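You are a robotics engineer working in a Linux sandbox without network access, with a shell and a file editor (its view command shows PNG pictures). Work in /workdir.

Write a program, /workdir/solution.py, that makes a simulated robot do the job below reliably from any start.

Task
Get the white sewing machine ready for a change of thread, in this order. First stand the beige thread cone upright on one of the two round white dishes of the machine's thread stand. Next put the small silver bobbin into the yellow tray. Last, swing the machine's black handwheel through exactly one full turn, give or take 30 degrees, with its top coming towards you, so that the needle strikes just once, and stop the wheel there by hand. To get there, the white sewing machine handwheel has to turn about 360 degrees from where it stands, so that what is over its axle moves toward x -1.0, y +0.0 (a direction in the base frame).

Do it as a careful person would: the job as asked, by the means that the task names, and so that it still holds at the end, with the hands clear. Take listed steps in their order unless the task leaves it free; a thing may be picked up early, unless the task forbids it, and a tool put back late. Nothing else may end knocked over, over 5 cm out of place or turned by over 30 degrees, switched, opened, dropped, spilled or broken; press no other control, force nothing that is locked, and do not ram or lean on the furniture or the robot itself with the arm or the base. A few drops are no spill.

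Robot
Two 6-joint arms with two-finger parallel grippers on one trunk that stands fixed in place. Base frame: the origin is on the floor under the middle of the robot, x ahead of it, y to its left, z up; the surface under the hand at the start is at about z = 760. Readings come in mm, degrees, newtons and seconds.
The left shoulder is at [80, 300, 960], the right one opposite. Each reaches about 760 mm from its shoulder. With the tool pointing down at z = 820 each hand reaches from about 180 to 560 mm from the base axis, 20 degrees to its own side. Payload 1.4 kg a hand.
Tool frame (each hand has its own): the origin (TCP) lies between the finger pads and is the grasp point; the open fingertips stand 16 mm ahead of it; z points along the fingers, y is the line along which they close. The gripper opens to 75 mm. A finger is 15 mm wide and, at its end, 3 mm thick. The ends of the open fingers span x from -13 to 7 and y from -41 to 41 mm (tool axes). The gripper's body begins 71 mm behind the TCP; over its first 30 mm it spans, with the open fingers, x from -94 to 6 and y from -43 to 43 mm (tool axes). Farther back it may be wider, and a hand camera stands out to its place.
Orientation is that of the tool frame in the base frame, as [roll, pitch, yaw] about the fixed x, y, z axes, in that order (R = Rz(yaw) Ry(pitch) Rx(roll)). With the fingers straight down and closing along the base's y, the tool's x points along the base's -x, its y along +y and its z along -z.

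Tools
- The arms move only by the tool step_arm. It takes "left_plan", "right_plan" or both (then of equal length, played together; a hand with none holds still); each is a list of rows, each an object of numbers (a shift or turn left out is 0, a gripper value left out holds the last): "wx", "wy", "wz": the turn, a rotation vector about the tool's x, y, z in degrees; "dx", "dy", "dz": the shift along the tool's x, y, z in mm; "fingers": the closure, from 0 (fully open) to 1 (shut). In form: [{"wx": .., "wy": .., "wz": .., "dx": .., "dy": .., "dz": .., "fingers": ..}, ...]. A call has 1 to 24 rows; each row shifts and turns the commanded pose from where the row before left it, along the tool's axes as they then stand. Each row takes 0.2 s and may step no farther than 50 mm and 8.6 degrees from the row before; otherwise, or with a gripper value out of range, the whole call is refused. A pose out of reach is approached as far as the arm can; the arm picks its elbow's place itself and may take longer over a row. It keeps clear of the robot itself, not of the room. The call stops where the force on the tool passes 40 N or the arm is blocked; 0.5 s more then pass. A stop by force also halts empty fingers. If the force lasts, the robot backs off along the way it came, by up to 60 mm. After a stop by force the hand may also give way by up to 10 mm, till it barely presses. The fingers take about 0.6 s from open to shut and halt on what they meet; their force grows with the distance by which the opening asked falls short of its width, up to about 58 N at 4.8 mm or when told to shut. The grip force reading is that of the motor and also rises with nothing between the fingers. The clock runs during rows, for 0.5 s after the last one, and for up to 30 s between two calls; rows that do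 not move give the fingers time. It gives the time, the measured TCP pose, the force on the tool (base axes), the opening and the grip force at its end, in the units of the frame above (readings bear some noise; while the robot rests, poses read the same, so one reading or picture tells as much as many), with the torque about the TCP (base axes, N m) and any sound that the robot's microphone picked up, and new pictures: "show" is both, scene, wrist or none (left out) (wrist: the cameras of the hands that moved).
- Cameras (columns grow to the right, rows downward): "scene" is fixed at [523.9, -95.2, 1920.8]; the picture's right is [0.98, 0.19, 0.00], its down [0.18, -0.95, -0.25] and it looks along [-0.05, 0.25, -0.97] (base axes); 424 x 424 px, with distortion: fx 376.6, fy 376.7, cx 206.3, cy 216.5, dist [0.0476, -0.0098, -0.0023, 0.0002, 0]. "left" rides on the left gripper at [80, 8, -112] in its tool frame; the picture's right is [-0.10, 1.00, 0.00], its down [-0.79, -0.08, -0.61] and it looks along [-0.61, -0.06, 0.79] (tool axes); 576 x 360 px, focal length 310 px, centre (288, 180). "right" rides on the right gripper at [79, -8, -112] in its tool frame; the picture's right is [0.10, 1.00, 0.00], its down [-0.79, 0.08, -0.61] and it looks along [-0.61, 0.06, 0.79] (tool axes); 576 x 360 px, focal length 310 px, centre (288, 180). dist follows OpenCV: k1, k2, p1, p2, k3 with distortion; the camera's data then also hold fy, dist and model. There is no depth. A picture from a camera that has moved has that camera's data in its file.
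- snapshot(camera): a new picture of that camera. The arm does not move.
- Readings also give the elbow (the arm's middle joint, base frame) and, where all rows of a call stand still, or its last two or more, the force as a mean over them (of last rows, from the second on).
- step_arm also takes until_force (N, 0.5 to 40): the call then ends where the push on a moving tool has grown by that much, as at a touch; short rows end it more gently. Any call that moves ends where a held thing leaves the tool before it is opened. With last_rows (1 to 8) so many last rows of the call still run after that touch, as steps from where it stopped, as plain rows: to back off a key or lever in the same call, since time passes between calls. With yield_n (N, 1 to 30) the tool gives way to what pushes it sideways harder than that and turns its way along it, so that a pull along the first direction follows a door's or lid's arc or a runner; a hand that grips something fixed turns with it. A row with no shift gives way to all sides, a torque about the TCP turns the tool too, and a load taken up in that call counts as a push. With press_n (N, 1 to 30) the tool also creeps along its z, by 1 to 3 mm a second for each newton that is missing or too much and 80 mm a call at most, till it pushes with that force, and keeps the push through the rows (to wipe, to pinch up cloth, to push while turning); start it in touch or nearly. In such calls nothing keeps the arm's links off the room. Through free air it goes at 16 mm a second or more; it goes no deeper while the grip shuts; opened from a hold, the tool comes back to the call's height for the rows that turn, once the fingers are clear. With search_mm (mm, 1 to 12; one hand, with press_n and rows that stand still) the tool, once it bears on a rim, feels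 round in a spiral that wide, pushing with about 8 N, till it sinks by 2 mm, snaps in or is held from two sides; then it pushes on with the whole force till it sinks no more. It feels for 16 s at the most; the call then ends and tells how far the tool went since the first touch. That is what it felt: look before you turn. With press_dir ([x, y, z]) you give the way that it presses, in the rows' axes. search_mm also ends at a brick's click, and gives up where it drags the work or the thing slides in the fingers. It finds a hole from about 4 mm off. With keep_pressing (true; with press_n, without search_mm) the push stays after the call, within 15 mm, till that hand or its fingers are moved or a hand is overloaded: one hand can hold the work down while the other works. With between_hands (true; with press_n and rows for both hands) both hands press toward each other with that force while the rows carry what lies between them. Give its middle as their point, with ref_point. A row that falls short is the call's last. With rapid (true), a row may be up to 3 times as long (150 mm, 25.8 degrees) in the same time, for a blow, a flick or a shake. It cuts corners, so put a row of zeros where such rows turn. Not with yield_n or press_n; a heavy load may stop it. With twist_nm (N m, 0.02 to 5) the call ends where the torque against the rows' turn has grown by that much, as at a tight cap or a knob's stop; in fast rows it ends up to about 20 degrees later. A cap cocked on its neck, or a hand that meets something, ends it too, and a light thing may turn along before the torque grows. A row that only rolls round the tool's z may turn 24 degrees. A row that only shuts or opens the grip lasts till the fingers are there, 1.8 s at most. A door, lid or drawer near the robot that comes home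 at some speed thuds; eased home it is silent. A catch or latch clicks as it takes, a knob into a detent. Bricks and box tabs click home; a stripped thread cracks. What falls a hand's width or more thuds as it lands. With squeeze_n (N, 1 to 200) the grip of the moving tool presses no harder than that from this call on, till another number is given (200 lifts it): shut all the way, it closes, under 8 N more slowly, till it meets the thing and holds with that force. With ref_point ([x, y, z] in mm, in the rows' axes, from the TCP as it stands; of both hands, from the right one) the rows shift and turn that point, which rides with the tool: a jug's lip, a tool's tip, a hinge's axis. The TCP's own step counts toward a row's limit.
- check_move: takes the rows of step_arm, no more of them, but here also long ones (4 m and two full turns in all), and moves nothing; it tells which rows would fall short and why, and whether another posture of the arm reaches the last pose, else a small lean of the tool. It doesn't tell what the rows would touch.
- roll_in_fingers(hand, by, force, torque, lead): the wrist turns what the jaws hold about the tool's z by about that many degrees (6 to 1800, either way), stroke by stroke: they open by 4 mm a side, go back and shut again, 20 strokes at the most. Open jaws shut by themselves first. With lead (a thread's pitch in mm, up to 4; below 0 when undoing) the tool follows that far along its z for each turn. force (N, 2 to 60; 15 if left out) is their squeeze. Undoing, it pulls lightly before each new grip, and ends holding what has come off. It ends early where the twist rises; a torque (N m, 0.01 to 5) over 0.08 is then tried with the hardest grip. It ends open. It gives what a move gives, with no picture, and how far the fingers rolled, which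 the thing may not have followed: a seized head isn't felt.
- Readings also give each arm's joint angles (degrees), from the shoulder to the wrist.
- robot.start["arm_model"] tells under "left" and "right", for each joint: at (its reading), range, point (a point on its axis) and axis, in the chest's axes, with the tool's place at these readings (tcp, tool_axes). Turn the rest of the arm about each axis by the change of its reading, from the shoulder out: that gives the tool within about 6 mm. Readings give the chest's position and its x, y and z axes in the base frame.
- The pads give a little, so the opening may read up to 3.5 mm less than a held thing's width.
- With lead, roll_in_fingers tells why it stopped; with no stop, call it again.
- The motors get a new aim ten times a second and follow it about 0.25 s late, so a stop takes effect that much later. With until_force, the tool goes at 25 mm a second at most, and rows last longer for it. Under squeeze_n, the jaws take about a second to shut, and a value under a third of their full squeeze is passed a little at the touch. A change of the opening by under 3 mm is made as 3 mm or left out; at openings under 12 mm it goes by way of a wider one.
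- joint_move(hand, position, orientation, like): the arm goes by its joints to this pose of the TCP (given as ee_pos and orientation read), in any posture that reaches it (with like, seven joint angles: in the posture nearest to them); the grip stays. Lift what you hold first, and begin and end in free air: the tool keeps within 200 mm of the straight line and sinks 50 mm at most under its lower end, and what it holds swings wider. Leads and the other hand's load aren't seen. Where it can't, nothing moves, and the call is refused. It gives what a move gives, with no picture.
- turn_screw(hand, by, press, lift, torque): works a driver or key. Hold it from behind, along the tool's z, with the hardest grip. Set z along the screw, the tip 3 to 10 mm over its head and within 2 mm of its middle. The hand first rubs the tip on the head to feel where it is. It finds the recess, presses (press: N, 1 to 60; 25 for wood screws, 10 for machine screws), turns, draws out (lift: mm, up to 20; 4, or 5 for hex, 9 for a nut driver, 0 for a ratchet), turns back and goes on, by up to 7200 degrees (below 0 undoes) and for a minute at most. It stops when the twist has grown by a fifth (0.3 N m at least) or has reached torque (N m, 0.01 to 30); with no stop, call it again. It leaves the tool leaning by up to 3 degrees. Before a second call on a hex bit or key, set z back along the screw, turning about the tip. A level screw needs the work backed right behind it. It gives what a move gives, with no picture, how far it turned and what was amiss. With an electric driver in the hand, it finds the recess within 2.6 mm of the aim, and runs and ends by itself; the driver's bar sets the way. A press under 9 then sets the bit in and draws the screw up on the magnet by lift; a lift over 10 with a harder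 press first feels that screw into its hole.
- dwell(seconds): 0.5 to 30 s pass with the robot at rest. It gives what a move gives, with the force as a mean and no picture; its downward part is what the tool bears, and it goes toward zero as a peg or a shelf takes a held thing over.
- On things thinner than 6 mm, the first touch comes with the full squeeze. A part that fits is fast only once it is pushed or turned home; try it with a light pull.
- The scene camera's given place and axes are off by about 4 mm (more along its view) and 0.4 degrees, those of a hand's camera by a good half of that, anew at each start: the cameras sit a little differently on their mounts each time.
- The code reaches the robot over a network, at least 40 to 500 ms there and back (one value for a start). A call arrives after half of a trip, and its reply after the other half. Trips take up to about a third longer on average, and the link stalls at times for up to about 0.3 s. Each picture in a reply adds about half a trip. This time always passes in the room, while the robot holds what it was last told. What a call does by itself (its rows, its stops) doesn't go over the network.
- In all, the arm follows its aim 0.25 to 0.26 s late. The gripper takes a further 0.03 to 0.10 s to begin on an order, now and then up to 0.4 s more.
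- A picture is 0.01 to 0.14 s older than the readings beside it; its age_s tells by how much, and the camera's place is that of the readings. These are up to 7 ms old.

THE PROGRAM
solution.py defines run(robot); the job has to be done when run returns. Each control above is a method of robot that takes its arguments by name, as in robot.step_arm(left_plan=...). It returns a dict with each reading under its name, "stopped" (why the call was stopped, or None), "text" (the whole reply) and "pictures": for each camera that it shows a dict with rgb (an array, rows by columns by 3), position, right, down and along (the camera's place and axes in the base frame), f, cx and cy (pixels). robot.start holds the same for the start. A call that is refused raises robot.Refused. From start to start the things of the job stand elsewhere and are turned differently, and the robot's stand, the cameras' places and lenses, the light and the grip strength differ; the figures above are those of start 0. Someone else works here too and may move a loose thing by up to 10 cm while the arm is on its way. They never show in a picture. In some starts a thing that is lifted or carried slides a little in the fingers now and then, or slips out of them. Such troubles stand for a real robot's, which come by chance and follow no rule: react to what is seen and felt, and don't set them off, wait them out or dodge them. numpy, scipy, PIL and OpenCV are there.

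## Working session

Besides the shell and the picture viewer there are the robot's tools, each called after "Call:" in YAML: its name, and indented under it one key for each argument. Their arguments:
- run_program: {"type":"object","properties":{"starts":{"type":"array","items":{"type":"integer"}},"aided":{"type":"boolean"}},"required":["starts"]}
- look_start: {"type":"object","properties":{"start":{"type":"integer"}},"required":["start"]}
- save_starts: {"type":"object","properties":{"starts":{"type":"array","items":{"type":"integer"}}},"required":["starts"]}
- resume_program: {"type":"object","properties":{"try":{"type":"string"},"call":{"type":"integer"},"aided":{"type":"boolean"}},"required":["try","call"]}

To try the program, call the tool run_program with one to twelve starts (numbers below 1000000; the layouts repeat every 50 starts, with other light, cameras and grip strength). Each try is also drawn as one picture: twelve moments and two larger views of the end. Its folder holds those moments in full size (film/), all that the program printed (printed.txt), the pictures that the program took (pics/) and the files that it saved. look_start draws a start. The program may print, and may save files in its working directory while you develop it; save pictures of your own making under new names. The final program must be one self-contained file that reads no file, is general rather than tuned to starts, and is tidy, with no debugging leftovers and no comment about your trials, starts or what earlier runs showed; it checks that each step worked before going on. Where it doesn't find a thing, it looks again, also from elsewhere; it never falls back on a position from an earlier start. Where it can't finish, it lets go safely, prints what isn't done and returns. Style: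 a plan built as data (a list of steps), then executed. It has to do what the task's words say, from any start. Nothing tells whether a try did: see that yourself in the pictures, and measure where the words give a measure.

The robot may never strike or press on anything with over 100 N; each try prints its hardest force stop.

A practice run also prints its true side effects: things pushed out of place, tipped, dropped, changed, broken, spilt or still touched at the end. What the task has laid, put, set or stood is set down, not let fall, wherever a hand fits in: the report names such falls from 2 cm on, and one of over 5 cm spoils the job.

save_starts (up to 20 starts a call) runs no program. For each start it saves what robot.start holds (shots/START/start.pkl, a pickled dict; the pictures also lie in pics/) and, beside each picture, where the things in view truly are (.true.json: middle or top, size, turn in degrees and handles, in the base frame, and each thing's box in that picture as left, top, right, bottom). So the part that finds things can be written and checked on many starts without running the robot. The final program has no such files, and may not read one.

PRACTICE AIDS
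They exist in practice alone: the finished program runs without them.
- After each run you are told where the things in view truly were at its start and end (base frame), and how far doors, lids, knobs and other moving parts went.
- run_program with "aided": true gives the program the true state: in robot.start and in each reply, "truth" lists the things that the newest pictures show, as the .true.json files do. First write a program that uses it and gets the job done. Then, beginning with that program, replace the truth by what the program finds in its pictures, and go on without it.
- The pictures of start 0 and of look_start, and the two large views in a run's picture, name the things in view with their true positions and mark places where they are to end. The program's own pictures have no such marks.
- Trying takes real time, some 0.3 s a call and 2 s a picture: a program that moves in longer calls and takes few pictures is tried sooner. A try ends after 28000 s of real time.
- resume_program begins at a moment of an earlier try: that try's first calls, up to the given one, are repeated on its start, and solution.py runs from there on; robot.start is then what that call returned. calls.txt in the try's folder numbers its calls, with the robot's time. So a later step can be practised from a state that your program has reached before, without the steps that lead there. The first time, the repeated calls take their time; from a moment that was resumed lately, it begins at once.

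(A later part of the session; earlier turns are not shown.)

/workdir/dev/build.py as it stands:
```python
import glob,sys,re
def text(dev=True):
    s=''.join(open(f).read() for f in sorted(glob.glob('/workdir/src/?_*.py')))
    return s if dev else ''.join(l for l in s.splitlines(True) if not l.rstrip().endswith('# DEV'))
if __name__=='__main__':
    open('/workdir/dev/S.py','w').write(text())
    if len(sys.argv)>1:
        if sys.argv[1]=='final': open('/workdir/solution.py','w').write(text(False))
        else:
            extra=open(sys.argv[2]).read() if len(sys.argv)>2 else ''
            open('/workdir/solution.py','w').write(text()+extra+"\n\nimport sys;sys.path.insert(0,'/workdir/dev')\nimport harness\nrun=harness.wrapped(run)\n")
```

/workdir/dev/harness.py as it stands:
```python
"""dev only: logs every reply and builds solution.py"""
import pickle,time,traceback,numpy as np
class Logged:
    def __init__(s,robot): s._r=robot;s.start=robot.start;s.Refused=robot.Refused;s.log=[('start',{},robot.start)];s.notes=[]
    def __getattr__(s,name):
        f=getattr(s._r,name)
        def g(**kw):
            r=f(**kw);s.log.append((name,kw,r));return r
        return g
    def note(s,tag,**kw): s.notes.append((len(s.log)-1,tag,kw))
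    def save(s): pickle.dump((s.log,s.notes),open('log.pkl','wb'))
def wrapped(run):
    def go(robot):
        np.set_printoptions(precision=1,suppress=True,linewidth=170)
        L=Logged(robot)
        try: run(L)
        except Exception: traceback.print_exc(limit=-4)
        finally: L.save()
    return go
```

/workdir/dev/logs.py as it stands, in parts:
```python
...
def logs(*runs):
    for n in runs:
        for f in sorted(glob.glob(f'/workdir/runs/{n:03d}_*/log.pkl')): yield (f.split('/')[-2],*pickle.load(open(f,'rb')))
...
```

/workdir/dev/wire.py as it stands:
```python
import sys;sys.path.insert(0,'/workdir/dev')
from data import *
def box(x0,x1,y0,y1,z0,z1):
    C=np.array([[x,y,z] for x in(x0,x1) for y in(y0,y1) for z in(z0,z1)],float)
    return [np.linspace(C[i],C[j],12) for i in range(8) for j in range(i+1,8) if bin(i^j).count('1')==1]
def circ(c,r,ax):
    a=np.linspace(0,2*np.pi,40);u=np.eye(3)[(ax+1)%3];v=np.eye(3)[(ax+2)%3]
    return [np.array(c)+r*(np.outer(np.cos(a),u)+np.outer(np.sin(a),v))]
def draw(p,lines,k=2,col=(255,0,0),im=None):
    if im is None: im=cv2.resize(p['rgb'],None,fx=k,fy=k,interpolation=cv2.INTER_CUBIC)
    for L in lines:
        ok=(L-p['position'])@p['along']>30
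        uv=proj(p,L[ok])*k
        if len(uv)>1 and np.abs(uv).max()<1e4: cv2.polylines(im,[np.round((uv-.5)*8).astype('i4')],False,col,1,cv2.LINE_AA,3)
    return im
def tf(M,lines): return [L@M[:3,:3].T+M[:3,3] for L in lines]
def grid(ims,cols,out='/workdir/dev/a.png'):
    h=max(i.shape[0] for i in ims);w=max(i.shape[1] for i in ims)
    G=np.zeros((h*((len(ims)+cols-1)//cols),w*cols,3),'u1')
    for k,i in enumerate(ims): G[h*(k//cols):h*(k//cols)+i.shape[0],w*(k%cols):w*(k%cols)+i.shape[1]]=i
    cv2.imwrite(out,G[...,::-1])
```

```bash
cd /workdir; cp -r src dev/src_v3; python dev/build.py final; grep -c "" solution.py; grep -n "DEV\|note(" solution.py | head; cd dev; python logs.py 26 2>/dev/null | grep -n "" | sed -n 1,5p; cat logs.py | head -50
```

```text
1758
1:== 026_start22
2:1 -1s bobbin leads scores=[0.57 0.23 0.19 0.18 0.41] best=[382.5 127.7 780.0]
3:1 -1s stock cone=[556.1 156.7 780.0] tray=[311.3 453.7 782.5] bobbin=[382.5 127.7 780.0]
4:4 -1s bobbin leads scores=[0.56 0.26 0.17 0.40 0.37] best=[383.2 128.0 780.0]
5:4 -1s stock cone=[556.5 157.1 780.0] tray=[322.8 459.1 779.8] bobbin=[383.2 128.0 780.0]
import sys,glob,pickle;sys.path[:0]=['/workdir/dev']
from wire import *
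import S
from S import *
np.set_printoptions(precision=1,suppress=True,linewidth=170)
def logs(*runs):
    for n in runs:
        for f in sorted(glob.glob(f'/workdir/runs/{n:03d}_*/log.pkl')): yield (f.split('/')[-2],*pickle.load(open(f,'rb')))
def tool(r,h):
    ro,pi,ya=r[h+'_orientation'];return shift(r[h+'_ee_pos'])@turn(2,ya)@turn(1,pi)@turn(0,ro)
def joints(r,h): return np.array(r[h+'_joint angles'])[[0,1,3,4,5,6]]
def view_at(log,i,cam,fix=None):
    while cam not in (log[i][2].get('pictures') or {}): i-=1
    r={}
    for k in range(i+1): r.update(log[k][2])
    v=View(log[i][2]['pictures'][cam])
    if fix is not None: v.pose=v.pose@fix
    for h in HANDS:
        if h==cam: v.covered|=v.shape_mask([apply(tool(r,h),x) for x in gripper_shapes(r[h+'_opening'])],8)
        elif cam=='scene': v.covered|=v.ball_mask(*arm_balls(h,joints(r,h),r[h+'_opening']))
    return v,r
def overlay(v,items,k=1,col=(255,0,0)):
    im=cv2.resize(v.rgb.astype('u1'),None,fx=k,fy=k,interpolation=cv2.INTER_CUBIC)
    for parts,pose in items:
        if pose is None: continue
        for x,y in (v.project(apply(pose,silhouette(v,parts,pose)[0]))+.5)*k-.5:
            if 0<=x<im.shape[1]-1 and 0<=y<im.shape[0]-1: im[int(round(y)),int(round(x))]=col
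    return im
def truth(r,name): return [x for x in r.get('truth',[]) if x['name']==name]
def show(v):
    if v is None or isinstance(v,(str,bool,np.bool_)): return str(v)
    if np.shape(v)==(4,4): v=v[:3,3]
    v=np.asarray(v,float)
    return ('%.2f'%v if abs(v)<2 else '%.1f'%v) if v.ndim==0 else '['+' '.join(show(x) for x in v)+']'
def story(log,notes,only=None):
    for i,tag,kw in notes:
        if only and not any(tag.startswith(o) for o in only): continue
        print(i,'%.0fs'%log[i][2].get('time',-1),tag,*[f'{k}={show(v)}' for k,v in kw.items() if k not in('hand','fixes','M')])
if __name__=='__main__':
    for name,log,notes in logs(*[int(a) for a in sys.argv[1:] if a.isdigit()]):
        print('==',name);story(log,notes,[a for a in sys.argv[1:] if not a.isdigit()])
```

Call:
run_program:
  starts: [33,34,35,36]

```text
start 33: the program ran to its end; ended at 220 s after 139 calls; force stops 0; side effects: none; picture: runs/027_start33/film.png
truly, at the start (base frame, mm): thread cone middle [561.0, -31.0, 853.0], turned -68.0 degrees; white sewing machine thread stand top [765.0, -120.0, 966.0], turned -90.0 degrees; bobbin middle [399.0, -155.0, 785.0], turned 33.0 degrees; finished tray top [338.0, 19.0, 783.0], turned 160.0 degrees; white sewing machine handwheel middle [535.0, 51.0, 1005.0], turned to -0.0 degrees (shut 0.0, open 360.0); seam tape roll middle [550.0, -380.0, 766.0], turned 90.0 degrees; thread cone middle [380.0, -370.0, 845.0], turned 177.0 degrees; oil can middle [500.0, -500.0, 853.0], turned 130.0 degrees; white sewing machine reverse lever middle [457.0, 148.0, 855.0], turned to 0.0 degrees (shut 0.0, open 30.0); thread cone middle [700.0, -400.0, 833.0], turned 27.0 degrees; white sewing machine stitch dial middle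 [465.0, 135.0, 930.0], turned to 90.0 degrees (shut 0.0, open 180.0); white sewing machine bobbin cover middle [535.0, 353.0, 799.0], slid to 0.0 (shut 0.0, open 70.0); cross screwdriver middle [720.0, -315.0, 772.0], turned -180.0 degrees; white sewing machine foot lifter middle [496.0, 515.0, 912.0], turned to -0.0 degrees (shut 0.0, open 60.0); white sewing machine presser foot middle [543.0, 460.0, 831.0], slid to -0.0 (shut 0.0, open 18.0); thread cone middle [680.0, -520.0, 833.0], turned -179.0 degrees
truly, at the end (base frame, mm): thread cone middle [762.0, -205.0, 1039.0], turned -86.0 degrees; white sewing machine thread stand top [765.0, -120.0, 966.0], turned -90.0 degrees; bobbin middle [341.0, 16.0, 789.0], turned 92.0 degrees; finished tray top [338.0, 19.0, 783.0], turned 160.0 degrees; white sewing machine handwheel middle [535.0, 51.0, 1005.0], turned to 360.6 degrees (shut 0.0, open 360.0); thread cone middle [380.0, -370.0, 845.0], turned 177.0 degrees; white sewing machine foot lifter middle [496.0, 515.0, 912.0], turned to -0.0 degrees (shut 0.0, open 60.0); oil can middle [500.0, -500.0, 853.0], turned 130.0 degrees; white sewing machine presser foot middle [543.0, 460.0, 831.0], slid to -0.0 (shut 0.0, open 18.0); white sewing machine stitch dial middle [465.0, 135.0, 930.0], turned to 90.0 degrees (shut 0.0, open 180.0); white sewing machine bobbin cover middle [535.0, 353.0, 799.0], slid to 0.0 (shut 0.0, open 70.0); white sewing machine reverse lever middle [457.0, 148.0, 855.0], turned to 0.0 degrees (shut 0.0, open 30.0); seam tape roll middle [550.0, -380.0, 766.0], turned 90.0 degrees; notepad middle [420.0, -640.0, 764.0], turned 100.0 degrees; parts tray middle [338.0, 19.0, 789.0], turned 160.0 degrees
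truly, parts that move: white sewing machine handwheel turns from 0 (shut) to 360 (open) degrees: -0 at the start, -0 to 360.6 on the way, 360.6 at the end; white sewing machine reverse lever turns from 0 (shut) to 30 (open) degrees: 0 at the start, 0 to 0 on the way, 0 at the end; white sewing machine stitch dial turns from 0 (shut) to 180 (open) degrees: 90 at the start, 90 to 90 on the way, 90 at the end; white sewing machine bobbin cover slides from 0 (shut) to 70 (open) mm: 0 at the start, 0 to 0 on the way, 0 at the end; white sewing machine foot lifter turns from 0 (shut) to 60 (open) degrees: -0 at the start, -0 to -0 on the way, -0 at the end; white sewing machine presser foot slides from 0 (shut) to 18 (open) mm: -0 at the start, -0 to -0 on the way, -0 at the end; white sewing machine table power switch turns from 0 (shut) to 90 (open) degrees: 0 at the start, 0 to 0 on the way, 0 at the end
Done.

start 34: the program ran to its end; ended at 257 s after 165 calls; force stops 0; side effects: none; picture: runs/027_start34/film.png
truly, at the start (base frame, mm): thread cone middle [554.0, 62.0, 853.0], turned 118.0 degrees; white sewing machine thread stand top [715.0, -70.0, 966.0], turned -90.0 degrees; bobbin middle [377.0, -36.0, 785.0], turned 16.0 degrees; finished tray top [270.0, 210.0, 783.0], turned -75.0 degrees; white sewing machine handwheel middle [485.0, 101.0, 1005.0], turned to -0.0 degrees (shut 0.0, open 360.0); thread cone middle [330.0, -320.0, 845.0], turned 177.0 degrees; oil can middle [450.0, -450.0, 853.0], turned 130.0 degrees; seam tape roll middle [500.0, -330.0, 766.0], turned 90.0 degrees; parts tray middle [270.0, 210.0, 789.0], turned -75.0 degrees; white sewing machine bobbin cover middle [485.0, 403.0, 799.0], slid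 to 0.0 (shut 0.0, open 70.0); white sewing machine reverse lever middle [407.0, 198.0, 855.0], turned to 0.0 degrees (shut 0.0, open 30.0); white sewing machine stitch dial middle [415.0, 185.0, 930.0], turned to 90.0 degrees (shut 0.0, open 180.0); white sewing machine foot lifter middle [446.0, 565.0, 912.0], turned to -0.0 degrees (shut 0.0, open 60.0); thread cone middle [650.0, -350.0, 833.0], turned 27.0 degrees; thread cone middle [630.0, -470.0, 833.0], turned -179.0 degrees; cross screwdriver middle [670.0, -265.0, 772.0], turned -180.0 degrees
truly, at the end (base frame, mm): thread cone middle [720.0, -157.0, 1039.0], turned 89.0 degrees; white sewing machine thread stand top [715.0, -70.0, 966.0], turned -90.0 degrees; bobbin middle [268.0, 207.0, 789.0], turned 60.0 degrees; finished tray top [270.0, 207.0, 783.0], turned -75.0 degrees; white sewing machine handwheel middle [485.0, 101.0, 1005.0], turned to 359.6 degrees (shut 0.0, open 360.0); thread cone middle [330.0, -320.0, 845.0], turned 177.0 degrees; white sewing machine foot lifter middle [446.0, 565.0, 912.0], turned to -0.0 degrees (shut 0.0, open 60.0); oil can middle [450.0, -450.0, 853.0], turned 130.0 degrees; white sewing machine stitch dial middle [415.0, 185.0, 930.0], turned to 90.0 degrees (shut 0.0, open 180.0); parts tray middle [270.0, 207.0, 789.0], turned -75.0 degrees; white sewing machine reverse lever middle [407.0, 198.0, 855.0], turned to 0.0 degrees (shut 0.0, open 30.0); white sewing machine presser foot middle [493.0, 510.0, 831.0], slid to -0.0 (shut 0.0, open 18.0); white sewing machine bobbin cover middle [485.0, 403.0, 799.0], slid to 0.0 (shut 0.0, open 70.0); seam tape roll middle [500.0, -330.0, 766.0], turned 90.0 degrees; notepad middle [370.0, -590.0, 764.0], turned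 100.0 degrees; thread cone middle [650.0, -350.0, 833.0], turned 27.0 degrees
truly, parts that move: white sewing machine handwheel turns from 0 (shut) to 360 (open) degrees: -0 at the start, -0 to 359.6 on the way, 359.6 at the end; white sewing machine bobbin cover slides from 0 (shut) to 70 (open) mm: 0 at the start, 0 to 0 on the way, 0 at the end; white sewing machine reverse lever turns from 0 (shut) to 30 (open) degrees: 0 at the start, 0 to 0 on the way, 0 at the end; white sewing machine stitch dial turns from 0 (shut) to 180 (open) degrees: 90 at the start, 90 to 90 on the way, 90 at the end; white sewing machine foot lifter turns from 0 (shut) to 60 (open) degrees: -0 at the start, -0 to -0 on the way, -0 at the end; white sewing machine presser foot slides from 0 (shut) to 18 (open) mm: -0 at the start, -0 to -0 on the way, -0 at the end; white sewing machine table power switch turns from 0 (shut) to 90 (open) degrees: 0 at the start, 0 to 0 on the way, 0 at the end
stand the cone on a dish: stopped in row 11 (right hand): the held thing left the tool; the commanded pose is now the measured one
Done.

start 35: the program ran to its end; ended at 339 s after 181 calls; force stops 0; side effects: none; picture: runs/027_start35/film.png
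truly, at the start (base frame, mm): thread cone middle [523.0, -84.0, 853.0], turned 13.0 degrees; white sewing machine thread stand top [765.0, -120.0, 966.0], turned -90.0 degrees; bobbin middle [312.0, 1.0, 785.0], turned -124.0 degrees; finished tray top [315.0, 196.0, 783.0], turned -97.0 degrees; white sewing machine handwheel middle [535.0, 51.0, 1005.0], turned to -0.0 degrees (shut 0.0, open 360.0); thread cone middle [380.0, -370.0, 845.0], turned 177.0 degrees; parts tray middle [315.0, 196.0, 789.0], turned -97.0 degrees; seam tape roll middle [550.0, -380.0, 766.0], turned 90.0 degrees; oil can middle [500.0, -500.0, 853.0], turned 130.0 degrees; white sewing machine reverse lever middle [457.0, 148.0, 855.0], turned to 0.0 degrees (shut 0.0, open 30.0); white sewing machine stitch dial middle [465.0, 135.0, 930.0], turned to 90.0 degrees (shut 0.0, open 180.0); thread cone middle [700.0, -400.0, 833.0], turned 27.0 degrees; white sewing machine bobbin cover middle [535.0, 353.0, 799.0], slid to 0.0 (shut 0.0, open 70.0); cross screwdriver middle [720.0, -315.0, 772.0], turned -180.0 degrees; white sewing machine foot lifter middle [496.0, 515.0, 912.0], turned to -0.0 degrees (shut 0.0, open 60.0); thread cone middle [680.0, -520.0, 833.0], turned -179.0 degrees
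truly, at the end (base frame, mm): thread cone middle [771.0, -204.0, 1039.0], turned 15.0 degrees; white sewing machine thread stand top [765.0, -120.0, 966.0], turned -90.0 degrees; bobbin middle [316.0, 186.0, 789.0], turned -93.0 degrees; finished tray top [314.0, 191.0, 783.0], turned -97.0 degrees; white sewing machine handwheel middle [535.0, 51.0, 1005.0], turned to 357.4 degrees (shut 0.0, open 360.0); thread cone middle [380.0, -370.0, 845.0], turned 177.0 degrees; white sewing machine foot lifter middle [496.0, 515.0, 912.0], turned to -0.0 degrees (shut 0.0, open 60.0); parts tray middle [314.0, 191.0, 789.0], turned -97.0 degrees; oil can middle [500.0, -500.0, 853.0], turned 130.0 degrees; white sewing machine stitch dial middle [465.0, 135.0, 930.0], turned to 90.0 degrees (shut 0.0, open 180.0); white sewing machine bobbin cover middle [535.0, 353.0, 799.0], slid to 0.0 (shut 0.0, open 70.0); white sewing machine reverse lever middle [457.0, 148.0, 855.0], turned to 0.0 degrees (shut 0.0, open 30.0); seam tape roll middle [550.0, -380.0, 766.0], turned 90.0 degrees; notepad middle [420.0, -640.0, 764.0], turned 100.0 degrees
truly, parts that move: white sewing machine handwheel turns from 0 (shut) to 360 (open) degrees: -0 at the start, -0 to 357.4 on the way, 357.4 at the end; white sewing machine reverse lever turns from 0 (shut) to 30 (open) degrees: 0 at the start, 0 to 0 on the way, 0 at the end; white sewing machine stitch dial turns from 0 (shut) to 180 (open) degrees: 90 at the start, 90 to 90 on the way, 90 at the end; white sewing machine bobbin cover slides from 0 (shut) to 70 (open) mm: 0 at the start, 0 to 0 on the way, 0 at the end; white sewing machine foot lifter turns from 0 (shut) to 60 (open) degrees: -0 at the start, -0 to -0 on the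 way, -0 at the end; white sewing machine table power switch turns from 0 (shut) to 90 (open) degrees: 0 at the start, 0 to 0 on the way, 0 at the end; white sewing machine presser foot slides from 0 (shut) to 18 (open) mm: -0 at the start, -0 to -0 on the way, -0 at the end
stand the cone on a dish: stopped in row 8 (right hand): the held thing left the tool; the commanded pose is now the measured one
stand the cone on a dish: stopped in row 8 (right hand): the held thing left the tool; the commanded pose is now the measured one
Done.

start 36: the program ran to its end; ended at 202 s after 131 calls; force stops 0; side effects: none; picture: runs/027_start36/film.png
truly, at the start (base frame, mm): thread cone middle [539.0, -15.0, 853.0], turned -159.0 degrees; white sewing machine thread stand top [715.0, -70.0, 966.0], turned -90.0 degrees; bobbin middle [343.0, -61.0, 785.0], turned 43.0 degrees; finished tray top [282.0, 79.0, 783.0], turned -108.0 degrees; white sewing machine handwheel middle [485.0, 101.0, 1005.0], turned to -0.0 degrees (shut 0.0, open 360.0); thread cone middle [330.0, -320.0, 845.0], turned 177.0 degrees; oil can middle [450.0, -450.0, 853.0], turned 130.0 degrees; seam tape roll middle [500.0, -330.0, 766.0], turned 90.0 degrees; white sewing machine bobbin cover middle [485.0, 403.0, 799.0], slid to 0.0 (shut 0.0, open 70.0); white sewing machine reverse lever middle [407.0, 198.0, 855.0], turned to 0.0 degrees (shut 0.0, open 30.0); white sewing machine stitch dial middle [415.0, 185.0, 930.0], turned to 90.0 degrees (shut 0.0, open 180.0); white sewing machine foot lifter middle [446.0, 565.0, 912.0], turned to -0.0 degrees (shut 0.0, open 60.0); thread cone middle [650.0, -350.0, 833.0], turned 27.0 degrees; thread cone middle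 [630.0, -470.0, 833.0], turned -179.0 degrees; cross screwdriver middle [670.0, -265.0, 772.0], turned -180.0 degrees; notepad middle [370.0, -590.0, 764.0], turned 100.0 degrees
truly, at the end (base frame, mm): thread cone middle [723.0, -150.0, 1039.0], turned -178.0 degrees; white sewing machine thread stand top [715.0, -70.0, 966.0], turned -90.0 degrees; bobbin middle [282.0, 80.0, 789.0], turned 154.0 degrees; finished tray top [282.0, 79.0, 783.0], turned -108.0 degrees; white sewing machine handwheel middle [485.0, 101.0, 1005.0], turned to 357.6 degrees (shut 0.0, open 360.0); thread cone middle [330.0, -320.0, 845.0], turned 177.0 degrees; oil can middle [450.0, -450.0, 853.0], turned 130.0 degrees; white sewing machine foot lifter middle [446.0, 565.0, 912.0], turned to -0.0 degrees (shut 0.0, open 60.0); seam tape roll middle [500.0, -330.0, 766.0], turned 90.0 degrees; notepad middle [370.0, -590.0, 764.0], turned 100.0 degrees; white sewing machine presser foot middle [493.0, 510.0, 831.0], slid to -0.0 (shut 0.0, open 18.0); white sewing machine stitch dial middle [415.0, 185.0, 930.0], turned to 90.0 degrees (shut 0.0, open 180.0); white sewing machine bobbin cover middle [485.0, 403.0, 799.0], slid to 0.0 (shut 0.0, open 70.0); white sewing machine reverse lever middle [407.0, 198.0, 855.0], turned to 0.0 degrees (shut 0.0, open 30.0); thread cone middle [650.0, -350.0, 833.0], turned 27.0 degrees; thread cone middle [630.0, -470.0, 833.0], turned -179.0 degrees
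truly, parts that move: white sewing machine handwheel turns from 0 (shut) to 360 (open) degrees: -0 at the start, -0 to 357.6 on the way, 357.6 at the end; white sewing machine bobbin cover slides from 0 (shut) to 70 (open) mm: 0 at the start, 0 to 0 on the way, 0 at the end; white sewing machine reverse lever turns from 0 (shut) to 30 (open) degrees: 0 at the start, 0 to 0 on the way, 0 at the end; white sewing machine stitch dial turns from 0 (shut) to 180 (open) degrees: 90 at the start, 90 to 90 on the way, 90 at the end; white sewing machine foot lifter turns from 0 (shut) to 60 (open) degrees: -0 at the start, -0 to -0 on the way, -0 at the end; white sewing machine presser foot slides from 0 (shut) to 18 (open) mm: -0 at the start, -0 to -0 on the way, -0 at the end; white sewing machine table power switch turns from 0 (shut) to 90 (open) degrees: 0 at the start, 0 to 0 on the way, 0 at the end
Done.
```

View /workdir/runs/027_start35/film.png

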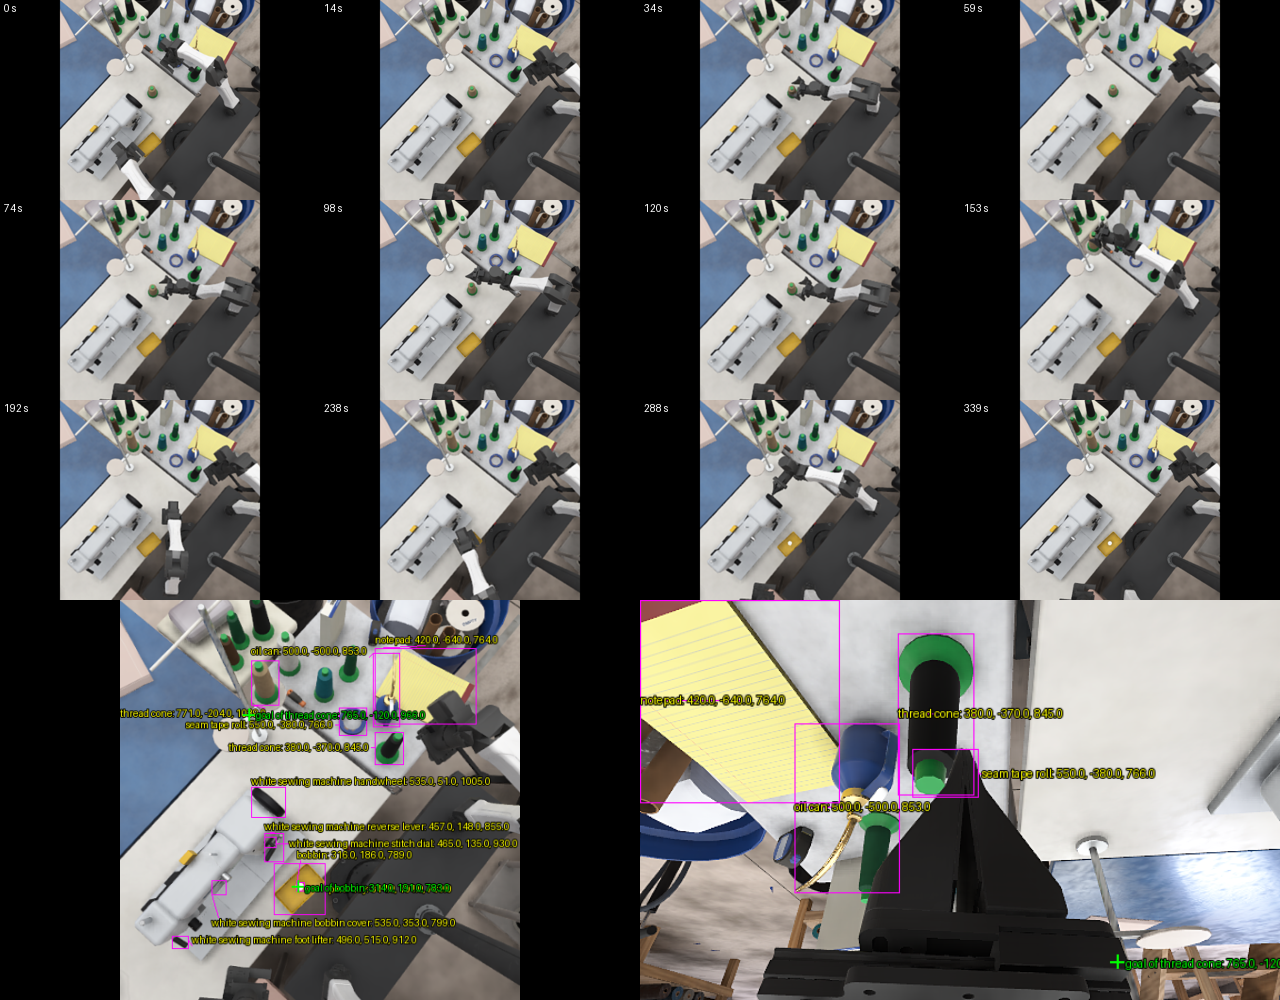

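```bash
cd /workdir; cp solution.py dev/fallback_027.py; sed -n 1,75p runs/027_start35/calls.txt | cut -c1-170; ls runs/027_start35 runs/027_start35/pics | head -60
```

```text
1 0.2 s snapshot
2 7.6 s step_arm
3 13.9 s step_arm
4 14.3 s snapshot
5 20.8 s step_arm
6 21.9 s step_arm
7 22.3 s snapshot
8 23.7 s step_arm
9 24.1 s snapshot
10 28.1 s step_arm
11 28.5 s snapshot
12 31.8 s step_arm
13 32.3 s snapshot
14 33.7 s step_arm
15 34.8 s step_arm
16 35.9 s step_arm
17 38.4 s step_arm
18 38.8 s snapshot
19 40.8 s step_arm
20 42.8 s step_arm
21 43.2 s snapshot
22 47.7 s step_arm
23 48.8 s step_arm
24 51.3 s dwell
25 51.7 s snapshot
26 58.5 s step_arm
27 58.9 s snapshot
28 65.7 s step_arm
29 67.2 s step_arm
30 67.6 s snapshot
31 69.0 s step_arm
32 70.2 s step_arm
33 70.6 s snapshot
34 74.4 s step_arm
35 74.8 s snapshot
36 78.1 s step_arm
37 79.2 s step_arm
38 79.7 s snapshot
39 81.1 s step_arm
40 83.6 s step_arm
41 84.0 s snapshot
42 86.0 s step_arm
43 87.9 s step_arm
44 88.3 s snapshot
45 93.7 s step_arm
46 94.8 s step_arm
47 97.2 s dwell
48 97.6 s snapshot
49 104.9 s step_arm
50 105.3 s snapshot
51 111.4 s step_arm
52 113.0 s step_arm
53 113.4 s snapshot
54 114.8 s step_arm
55 115.9 s step_arm
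56 116.3 s snapshot
57 120.3 s step_arm
58 120.7 s snapshot
59 123.9 s step_arm
60 125.0 s step_arm
61 125.5 s snapshot
62 126.9 s step_arm
63 129.4 s step_arm
64 129.8 s snapshot
65 131.9 s step_arm
66 133.8 s step_arm
67 135.1 s step_arm
68 136.4 s step_arm
69 136.8 s snapshot
70 144.3 s step_arm
71 146.4 s step_arm
72 147.7 s step_arm
73 148.2 s snapshot
74 150.2 s step_arm
75 151.6 s step_arm
runs/027_start35:
calls.txt
film
film.png
pics
printed.txt
solution.py

runs/027_start35/pics:
000_left.json
000_left.png
000_right.json
000_right.png
000_scene.json
000_scene.png
001_scene.json
001_scene.png
006_scene.json
006_scene.png
010_scene.json
010_scene.png
012_right.json
012_right.png
015_right.json
015_right.png
017_right.json
017_right.png
023_right.json
023_right.png
027_right.json
027_right.png
032_scene.json
032_scene.png
035_scene.json
035_scene.png
039_scene.json
039_scene.png
042_right.json
042_right.png
045_right.json
045_right.png
048_right.json
048_right.png
052_right.json
052_right.png
056_right.json
056_right.png
061_scene.json
061_scene.png
064_scene.json
064_scene.png
068_scene.json
068_scene.png
071_right.json
071_right.png
074_right.json
074_right.png
077_right.json
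077_right.png
081_right.json
```

```bash
cd /workdir/dev; cat > t_sl.py <<'E'
from logs import *
run,start,a,b,hand=int(sys.argv[1]),sys.argv[2],int(sys.argv[3]),int(sys.argv[4]),sys.argv[5]
name_=sys.argv[6] if len(sys.argv)>6 else 'thread cone'
for name,log,notes in logs(run):
    if name.endswith('start'+start):
        r={}
        for i,(c,kw,rep) in enumerate(log):
            r.update(rep)
            if a<=i<=b:
                t=[np.round(x.get('middle',x.get('top')),0) for x in rep.get('truth',[]) if x['name']==name_ and abs(x.get('middle',x.get('top'))[1])<330]
                print(i,c,len(kw.get(hand+'_plan',[])),'t%.1f'%r['time'],np.array(r[hand+'_ee_pos']),'op%.1f'%r[hand+'_opening'],'gf%.1f'%r[hand+'_grasp_force'],np.array(r[hand+'_ft_force']),t,(rep.get('stopped') or '')[:40],rep.get('sound',''))
E
python t_sl.py 26 42 22 40 left; python logs.py 26 | awk '/== 026_start42/,0' | sed -n 1,40p | cut -c1-200
```

```text
== 026_start42
1 -1s bobbin leads scores=[0.76 0.33 0.32 0.32 0.30] best=[378.5 161.1 780.0]
1 -1s stock cone=[566.2 182.7 780.0] tray=[323.8 410.2 780.9] bobbin=[378.5 161.1 780.0]
4 -1s bobbin leads scores=[0.69 0.30 0.29 0.29 0.29] best=[378.3 161.4 780.0]
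4 -1s stock cone=[565.8 182.7 780.0] tray=[323.7 410.3 781.3] bobbin=[378.3 161.4 780.0]
4 -1s cone grip best=0.93 which=left up=1.00
11 -1s cone seen leaning=2.0 cone=[565.8 182.7 780.0] seen=[568.6 193.8 782.6] lean=[-1.04 -0.50]
15 -1s cone seen leaning=4.0 cone=[568.6 193.8 782.6] seen=[572.8 191.5 781.0] lean=[-0.20 1.31]
19 -1s cone seen leaning=2.0 cone=[572.8 191.5 781.0] seen=[572.4 189.0 779.8] lean=[0.33 1.81]
23 -1s cone gripped cone=[572.4 189.0 779.8] seen=[571.2 187.7 779.7] opening=43.5
30 -1s cone held cone=[568.5 185.2 818.2] seen=[565.6 183.3 779.6] opening=37.4 foot=[37.9 2.2 7.8] turn=[-0.69 1.18 0.62]
30 -1s placing place=[746.1 169.6 1110.1] ease=0.39 tilt=[-10.3 0.85] drift=[6.7 8.5 -0.25]
31 60s TROUBLE name=stand the cone on a dish what=stopped in row 9 (left hand): the held thing left the tool; the commanded pose is now the measured one
34 -1s bobbin leads scores=[0.35 0.32 0.31 0.30 0.30] best=[385.0 162.5 780.0]
34 -1s stock cone=[555.0 160.1 780.0] tray=[323.7 410.4 781.3] bobbin=[385.0 162.5 780.0]
37 -1s bobbin leads scores=[0.69 0.31 0.31 0.30 0.29] best=[378.1 161.5 780.0]
37 -1s stock cone=[555.0 160.0 780.0] tray=[323.7 410.3 781.3] bobbin=[378.1 161.5 780.0]
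37 -1s cone grip best=0.93 which=left up=1.00
44 -1s cone seen leaning=2.0 cone=[555.0 160.0 780.0] seen=[557.2 167.8 775.8] lean=[-0.25 0.92]
47 -1s cone seen leaning=4.0 cone=[557.2 167.8 775.8] seen=[558.5 164.9 774.0] lean=[1.41 2.0]
50 -1s cone seen leaning=2.0 cone=[558.5 164.9 774.0] seen=[559.9 163.8 774.8] lean=[1.49 2.3]
54 -1s cone gripped cone=[559.9 163.8 774.8] seen=[560.4 163.5 776.4] opening=44.5
58 -1s cone held cone=[554.4 160.0 808.3] seen=[554.1 160.5 807.4] opening=44.5 foot=[0.86 0.50 0.15] turn=[-2.1 -0.01 -0.37]
58 -1s placing place=[759.5 167.3 1065.8] ease=0.46 tilt=[-6.8 1.37] drift=[6.7 6.5 -5.3]
63 -1s cone held cone=[764.5 167.5 1001.8] seen=[760.3 166.8 1000.2] opening=44.5 foot=[1.93 -0.44 -4.0] turn=[0.83 1.72 -0.08]
69 128s down miss=[3.8 1.73 4.6] opening=44.5
73 -1s cone left cone=[775.0 167.8 964.3] seen=[767.6 165.4 958.4] lean=[3.7 2.4]
76 -1s bobbin leads scores=[0.65 0.32 0.30 0.29 0.29] best=[378.1 161.6 780.0]
76 -1s stock cone=[767.1 164.4 966.1] tray=[323.7 410.3 781.3] bobbin=[378.1 161.6 780.0]
76 -1s bobbin grip best=0.70 choice=left -20.0 80.0
80 -1s bobbin seen guess=[378.1 161.6 780.0] seen=[377.3 169.5 776.1] scores=[0.64] reach=45.0 doubt=16.0
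85 -1s bobbin seen guess=[377.3 169.5 776.1] seen=[378.6 169.8 779.7] scores=[0.59] reach=18.0 doubt=12.0
96 -1s bobbin seen guess=[381.0 168.8 777.1] seen=[380.4 169.6 778.3] scores=[0.64] reach=18.0 doubt=4.0
96 -1s table ahead=-3.3 aside=0.40 level=777.1 z=1.24 goal=2.6
97 176s bobbin gripped opening=25.2
98 178s laying ease=0.59 grip=[-1.78 4.7 20.2] dip=79.2
100 -1s tray seen tray=[323.7 410.3 781.3] seen=[323.8 407.3 778.2] opening=25.2
103 -1s tray seen tray=[323.8 407.3 778.2] seen=[326.4 407.7 777.7] opening=25.2
113 198s down miss=[2.7 -0.16 1.00] opening=25.2
119 -1s laid ok=TrueTraceback (most recent call last):
  File "/workdir/dev/t_sl.py", line 10, in <module>
    t=[np.round(x.get('middle',x.get('top')),0) for x in rep.get('truth',[]) if x['name']==name_ and abs(x.get('middle',x.get('top'))[1])<330]
                                                                                                         ~~~~~~~~~~~~~~~~~~~~~~~~~~~~^^^
TypeError: 'NoneType' object is not subscriptable
```

```bash
cd /workdir/dev; python t_sl.py 26 22 44 60 left bobbin; python t_sl.py 26 29 40 52 left bobbin; python logs.py 26 bobbin TROUBLE table | awk '/== 026_start22/,/== 026_start27/' | cut -c1-200;  python logs.py 26 bobbin TROUBLE table | awk '/== 026_start29/,/== 026_start30/' | cut -c1-200
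```

```text
== 026_start22
1 -1s bobbin leads scores=[0.57 0.23 0.19 0.18 0.41] best=[382.5 127.7 780.0]
4 -1s bobbin leads scores=[0.56 0.26 0.17 0.40 0.37] best=[383.2 128.0 780.0]
46 -1s bobbin leads scores=[0.57 0.42 0.39 0.36 0.34] best=[383.4 128.0 780.0]
46 -1s bobbin grip best=0.70 choice=left -30.0 80.0
49 -1s bobbin seen guess=[383.4 128.0 780.0] seen=[380.7 117.9 788.3] scores=[0.75] reach=45.0 doubt=16.0
52 -1s bobbin seen guess=[380.7 117.9 788.3] seen=[376.7 129.3 787.3] scores=[0.20] reach=18.0 doubt=12.0
52 -1s TROUBLE name=pick up the bobbin what=the bobbin is not where it seemed to be
55 -1s bobbin leads scores=[0.57 0.44 0.43 0.42 0.41] best=[317.5 85.5 780.0]
57 -1s bobbin leads scores=[0.52 0.41 0.39 0.39 0.36] best=[317.1 85.0 780.0]
57 -1s bobbin grip best=0.60 choice=left -90.0 70.0
62 -1s bobbin seen guess=[317.1 85.0 780.0] seen=[308.8 70.4 789.9] scores=[0.69] reach=45.0 doubt=16.0
65 -1s bobbin seen guess=[308.8 70.4 789.9] seen=[305.0 70.2 787.9] scores=[0.74] reach=18.0 doubt=12.0
74 -1s bobbin seen guess=[305.0 70.1 787.9] seen=[303.5 72.5 787.2] scores=[0.76] reach=18.0 doubt=4.0
74 -1s table ahead=-0.36 aside=-1.35 level=787.9 z=-0.69 goal=0.02
75 108s bobbin gripped opening=24.6
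102 -1s bobbin leads scores=[0.50 0.42 0.39 0.38 0.36] best=[331.6 473.1 780.0]
152 -1s bobbin leads scores=[0.49 0.42 0.38 0.35 0.33] best=[331.6 472.9 780.0]
== 026_start27
== 026_start29
1 -1s bobbin leads scores=[0.87 0.31 0.30 0.28 0.02] best=[398.0 -68.5 780.0]
4 -1s bobbin leads scores=[0.88 0.31 0.30 0.29 0.28] best=[394.5 -68.3 780.0]
42 -1s bobbin leads scores=[0.88 0.32 0.29 0.27 0.27] best=[394.5 -68.2 780.0]
42 -1s bobbin grip best=0.70 choice=left -50.0 80.0
47 -1s bobbin seen guess=[394.5 -68.2 780.0] seen=[419.7 -115.3 779.5] scores=[0.25] reach=45.0 doubt=16.0
47 -1s TROUBLE name=pick up the bobbin what=the bobbin is not where it seemed to be
50 -1s bobbin leads scores=[0.06 0.30 0.30 0.29 0.28] best=[339.4 437.7 780.0]
53 -1s bobbin leads scores=[0.84 0.30 0.29 0.29 0.28] best=[419.6 -137.9 780.0]
53 -1s bobbin grip best=0.70 choice=right 20.0 80.0
56 -1s bobbin seen guess=[419.6 -137.9 780.0] seen=[431.9 -127.9 787.1] scores=[0.80] reach=45.0 doubt=16.0
59 -1s bobbin seen guess=[431.9 -127.9 787.1] seen=[429.9 -126.1 784.8] scores=[0.61] reach=18.0 doubt=12.0
70 -1s bobbin seen guess=[431.8 -125.3 782.8] seen=[427.8 -125.7 784.2] scores=[0.62] reach=18.0 doubt=4.0
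70 -1s table ahead=-2.8 aside=1.57 level=782.8 z=1.41 goal=1.95
71 125s bobbin gripped opening=25.2
94 -1s bobbin leads scores=[0.93 0.05 0.30 0.29 0.29] best=[287.1 121.6 780.0]
147 -1s bobbin leads scores=[0.92 0.04 0.29 0.28 0.28] best=[287.1 121.6 780.0]
== 026_start30Traceback (most recent call last):
  File "/workdir/dev/t_sl.py", line 10, in <module>
    t=[np.round(x.get('middle',x.get('top')),0) for x in rep.get('truth',[]) if x['name']==name_ and abs(x.get('middle',x.get('top'))[1])<330]
                                                                                                         ~~~~~~~~~~~~~~~~~~~~~~~~~~~~^^^
TypeError: 'NoneType' object is not subscriptable
Traceback (most recent call last):
  File "/workdir/dev/t_sl.py", line 10, in <module>
    t=[np.round(x.get('middle',x.get('top')),0) for x in rep.get('truth',[]) if x['name']==name_ and abs(x.get('middle',x.get('top'))[1])<330]
                                                                                                         ~~~~~~~~~~~~~~~~~~~~~~~~~~~~^^^
TypeError: 'NoneType' object is not subscriptable
```

```bash
cd /workdir/dev; sed -i "s/x.get('middle',x.get('top'))/(x.get('middle') or x.get('top'))/g" t_sl.py; python - <<'E'
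from logs import *
for name,log,notes in logs(26):
    if name.endswith('42'):
        print(log[23][2]['truth'][0])
E
cat t_cn.py | head -30
```

```text
{'name': 'thread cone', 'centre': [568.0, 187.0, 854.0], 'size': [76.0, 72.0, 147.0], 'yaw': 109.0, 'tilt': 0, 'foot_top_z': [780.0, 928.0]}
from logs import *
run=int(sys.argv[1])
for name,log,notes in logs(run):
    if name.split('start')[1] not in sys.argv[2:]: continue
    print('==',name)
    a=[i for i,t,k in notes if t=='cone gripped'][0];b=[i for i,t,k in notes if t=='cone left'][0];h=[k['hand'] for i,t,k in notes if t=='cone gripped'][0]
    r={}
    for i,(c,kw,rep) in enumerate(log[:b+1]):
        r.update(rep)
        if i<a: continue
        T=tool(r,h);cs=[x for x in rep.get('truth',[]) if x['name']=='thread cone']
        x=min(cs,key=lambda x:length(np.array(x['centre'])-T[:3,3])) if cs else None
        nt=' '.join('%s %s'%(t,' '.join(f'{k}={show(v)}' for k,v in kw_.items() if k in('foot','turn','ease','tilt','miss','drift'))) for j,t,kw_ in notes if j==i)
        print(i,c[:4],len(kw.get(h+'_plan',[])),'tcp',T[:3,3],'op %.1f'%r[h+'_opening'],x and ('true %s tilt %s rel %s'%(x['centre'],x['tilt'],apply(inverse(T),[x['centre']])[0])),nt)
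```

```bash
cd /workdir; python - <<'E'
import cv2,numpy as np
p='runs/027_start35/pics/'
ims=[cv2.imread(p+n) for n in('023_right.png','027_right.png','052_right.png','056_right.png')]
import glob
print(sorted(glob.glob(p+'*right.png'))[:20])
cv2.imwrite('dev/a.png',np.vstack([np.hstack(ims[:2]),np.hstack(ims[2:])]))
E
```

```text
['runs/027_start35/pics/000_right.png', 'runs/027_start35/pics/012_right.png', 'runs/027_start35/pics/015_right.png', 'runs/027_start35/pics/017_right.png', 'runs/027_start35/pics/023_right.png', 'runs/027_start35/pics/027_right.png', 'runs/027_start35/pics/042_right.png', 'runs/027_start35/pics/045_right.png', 'runs/027_start35/pics/048_right.png', 'runs/027_start35/pics/052_right.png', 'runs/027_start35/pics/056_right.png', 'runs/027_start35/pics/071_right.png', 'runs/027_start35/pics/074_right.png', 'runs/027_start35/pics/077_right.png', 'runs/027_start35/pics/081_right.png', 'runs/027_start35/pics/087_right.png', 'runs/027_start35/pics/092_right.png', 'runs/027_start35/pics/104_right.png', 'runs/027_start35/pics/162_right.png', 'runs/027_start35/pics/165_right.png']
```

View /workdir/dev/a.png

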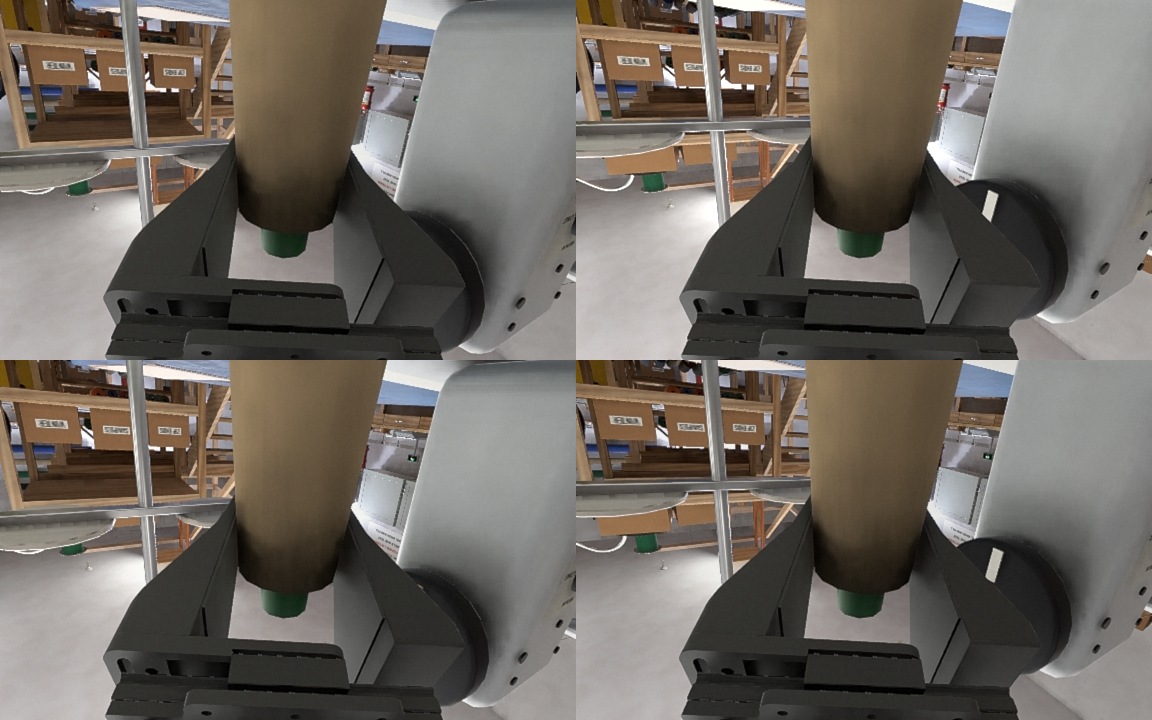

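```bash
cd /workdir/dev; sed -i "s/(x.get('middle') or x.get('top'))/x['centre']/g" t_sl.py; python t_sl.py 26 42 22 36 left; python t_sl.py 26 32 70 86 left bobbin; python logs.py 26 lay tray down TROUBLE | awk '/== 026_start32/,/== 026_start38/' | cut -c1-200; python - <<'E'
from logs import *
for name,log,notes in logs(26):
    if name.endswith('32'):
        for i in (80,81,82):print(i,log[i][0],len(log[i][1].get('left_plan',[])),log[i][2].get('text')[:600])
E
```

```text
22 step_arm 1 t44.6 [576.  192.7 887.1] op43.5 gf26.1 [-2.2  1.1  0.1] [array([568., 187., 854.]), array([ 380., -170.,  845.]), array([ 700., -200.,  833.])]  
23 snapshot 0 t44.6 [576.  192.7 887.1] op43.5 gf26.1 [-2.2  1.1  0.1] [array([568., 187., 854.]), array([ 380., -170.,  845.]), array([ 700., -200.,  833.])]  
24 step_arm 3 t46.5 [576.1 192.9 887.3] op43.5 gf26.2 [-3.8  3.2 -1.2] [array([568., 188., 854.]), array([ 380., -170.,  845.]), array([ 700., -200.,  833.])]  
25 step_arm 5 t48.8 [570.6 189.4 902.4] op42.8 gf26.6 [ 1.6 -0.7 -4.3] [array([561., 186., 868.]), array([ 380., -170.,  845.]), array([ 700., -200.,  833.])]  
26 step_arm 3 t50.8 [571.5 188.5 926.9] op37.4 gf25.5 [ 1.7 -0.4 -1.7] [array([563., 184., 854.]), array([ 380., -170.,  845.]), array([ 700., -200.,  833.])]  
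27 step_arm 2 t52.0 [571.3 188.6 926.5] op37.4 gf26.1 [-0.4 -0.7 -0.8] [array([563., 184., 854.]), array([ 380., -170.,  845.]), array([ 700., -200.,  833.])]  
28 step_arm 2 t53.2 [571.7 188.1 926.4] op37.4 gf26.0 [ 4.4 -4.   1.4] [array([563., 184., 854.]), array([ 380., -170.,  845.]), array([ 700., -200.,  833.])]  
29 step_arm 2 t54.3 [571.3 188.3 925.7] op37.4 gf25.5 [ 4.3 -1.9  2.5] [array([563., 184., 854.]), array([ 380., -170.,  845.]), array([ 700., -200.,  833.])]  
30 snapshot 0 t54.3 [571.3 188.3 925.7] op37.4 gf25.5 [ 4.3 -1.9  2.5] [array([563., 184., 854.]), array([ 380., -170.,  845.]), array([ 700., -200.,  833.])]  
31 step_arm 24 t60.1 [562.5 132.7 988.1] op0.0 gf42.6 [-5.6  5.6 -1.2] [array([557., 163., 853.]), array([ 380., -170.,  845.]), array([ 700., -200.,  833.])] stopped in row 9 (left hand): the held t 
32 step_arm 1 t61.3 [562.8 132.5 987.6] op0.0 gf42.4 [-1.9  4.8 -0.7] [array([557., 163., 853.]), array([ 380., -170.,  845.]), array([ 700., -200.,  833.])]  
33 dwell 0 t63.5 [563.  132.9 987.7] op0.0 gf42.5 [-0.4  0.7  0.2] [array([557., 163., 853.]), array([ 380., -170.,  845.]), array([ 700., -200.,  833.])]  
34 snapshot 0 t63.5 [563.  132.9 987.7] op0.0 gf42.5 [-0.4  0.7  0.2] [array([557., 163., 853.]), array([ 380., -170.,  845.]), array([ 700., -200.,  833.])]  
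35 step_arm 24 t71.1 [ 267.5  415.1 1022.4] op0.0 gf41.9 [ 0.7 -1.7 -0.9] [array([557., 163., 853.]), array([ 380., -170.,  845.])]  
36 step_arm 13 t74.5 [ 162.9  477.7 1030.8] op0.0 gf42.7 [ 0.5 -1.5 -1.3] [array([557., 163., 853.]), array([ 380., -170.,  845.])]  
70 step_arm 1 t109.7 [281.5 154.2 802.1] op24.8 gf17.8 [-0.3  0.3  3.9] [array([289., 158., 790.])]  
71 step_arm 1 t110.5 [282.3 154.5 801.9] op24.8 gf17.1 [-0.6 -0.3  5.1] [array([289., 158., 790.])]  
72 step_arm 1 t111.2 [282.3 154.5 801.6] op24.8 gf17.6 [-1.6  1.3  8. ] [array([289., 158., 790.])]  
73 step_arm 1 t112.0 [282.2 154.4 801.4] op24.8 gf17.4 [-0.4  0.6 13.3] [array([289., 158., 790.])]  
74 step_arm 3 t113.2 [282.1 154.5 802.4] op24.8 gf17.2 [-1.   1.1  2.6] [array([289., 158., 790.])]  
75 step_arm 1 t114.5 [282.3 154.7 802.5] op25.1 gf8.1 [ 2.4 -0.7  2.2] [array([289., 158., 790.])]  
76 step_arm 1 t115.6 [282.2 154.8 802.5] op41.9 gf0.1 [-0.3  0.5  3.6] [array([287., 151., 789.])]  
77 step_arm 5 t117.2 [279.4 156.9 826. ] op42.1 gf0.0 [ 0.5 -0.4 -2. ] [array([287., 152., 789.])]  
78 step_arm 6 t119.0 [273.5 159.1 870.9] op42.1 gf0.0 [ 0.4  1.2 -2.5] [array([287., 152., 789.])]  
79 step_arm 1 t120.1 [274.1 158.9 871.8] op75.0 gf0.0 [ 0.3  0.3 -1.8] [array([287., 152., 789.])]  
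80 snapshot 0 t120.1 [274.1 158.9 871.8] op75.0 gf0.0 [ 0.3  0.3 -1.8] [array([287., 152., 789.])]  
81 step_arm 24 t125.0 [220.2 255.4 925.3] op75.0 gf0.1 [ 2.  -1.8  0.4] [array([287., 152., 789.])]  
82 step_arm 1 t125.8 [219.3 255.3 925.3] op75.0 gf0.1 [ 1.1 -0.2  0.1] [array([287., 152., 789.])]  
83 snapshot 0 t125.8 [219.3 255.3 925.3] op75.0 gf0.1 [ 1.1 -0.2  0.1] [array([287., 152., 789.])]  
84 step_arm 16 t130.5 [ 160.8  475.1 1028.1] op75.0 gf0.1 [ 0.2 -3.5 -4.8] [array([287., 152., 789.])]  
85 snapshot 0 t130.5 [ 160.8  475.1 1028.1] op75.0 gf0.1 [ 0.2 -3.5 -4.8] [array([287., 152., 789.])]  
86 step_arm 0 t136.8 [ 160.9  475.3 1028.3] op75.0 gf0.0 [-0.1 -2.  -2.6] [array([287., 152., 789.])]  
== 026_start32
34 56s down miss=[4.5 0.65 1.79] opening=41.4
59 97s laying ease=0.47 grip=[2.2 4.4 20.3] dip=79.7
61 -1s tray seen tray=[283.4 154.5 780.3] seen=[286.9 153.8 781.2] opening=24.8
64 -1s tray seen tray=[286.9 153.8 781.2] seen=[285.6 154.1 782.0] opening=24.8
74 113s down miss=[-0.11 -0.89 0.87] opening=24.8
81 125s TROUBLE name=lay the bobbin in the tray what=the left arm fell short
== 026_start38
80 snapshot 0 taken
81 step_arm 24 time: 125.0
left_ee_pos: [220.2, 255.4, 925.3]
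left_orientation: [-173.2, 10.8, 178.1]
left_ft_force: [2.0, -1.8, 0.4]
left_ft_torque: [0.01, 0.01, 0.04]
left_opening: 75.0
left_grasp_force: 0.1
left_joint angles: [8.3, -24.7, 0.0, 135.6, 57.5, 84.4, 6.3]
left_elbow: [-29.2, 312.8, 1199.8]
left hand out of reach, approached as far as the arm can: row 13 (row 13: the arm would meet the robot's body; short by 17.0 mm and 4.0 degrees)
right_ee_pos: [262.6, -336.9, 1031.2]
right_orientation: [179.7, 11.9, 170.3]
right_ft_force: [1.1, 0.3, 1.0]
right_ft_torque: [-0.01, -0.01, -0.04]
right_opening: 
82 step_arm 1 time: 125.8
left_ee_pos: [219.3, 255.3, 925.3]
left_orientation: [-173.2, 10.7, 178.1]
left_ft_force: [1.1, -0.2, 0.1]
left_ft_torque: [0.04, -0.03, 0.05]
left_opening: 75.0
left_grasp_force: 0.1
left_joint angles: [8.4, -24.7, 0.0, 135.6, 57.7, 84.4, 6.4]
left_elbow: [-29.2, 312.8, 1199.8]
right_ee_pos: [262.6, -336.9, 1031.2]
right_orientation: [179.7, 11.9, 170.3]
right_ft_force: [0.2, 0.2, 1.7]
right_ft_torque: [0.01, -0.03, 0.0]
right_opening: 74.9
right_grasp_force: 0.1
right_joint angles: [-10.5, -14.5, 0.0, 104.5, 78.0, 89.5, -0.8]
right_elbow: [15.1, -292.0, 1216.0]
left joints allow 
```

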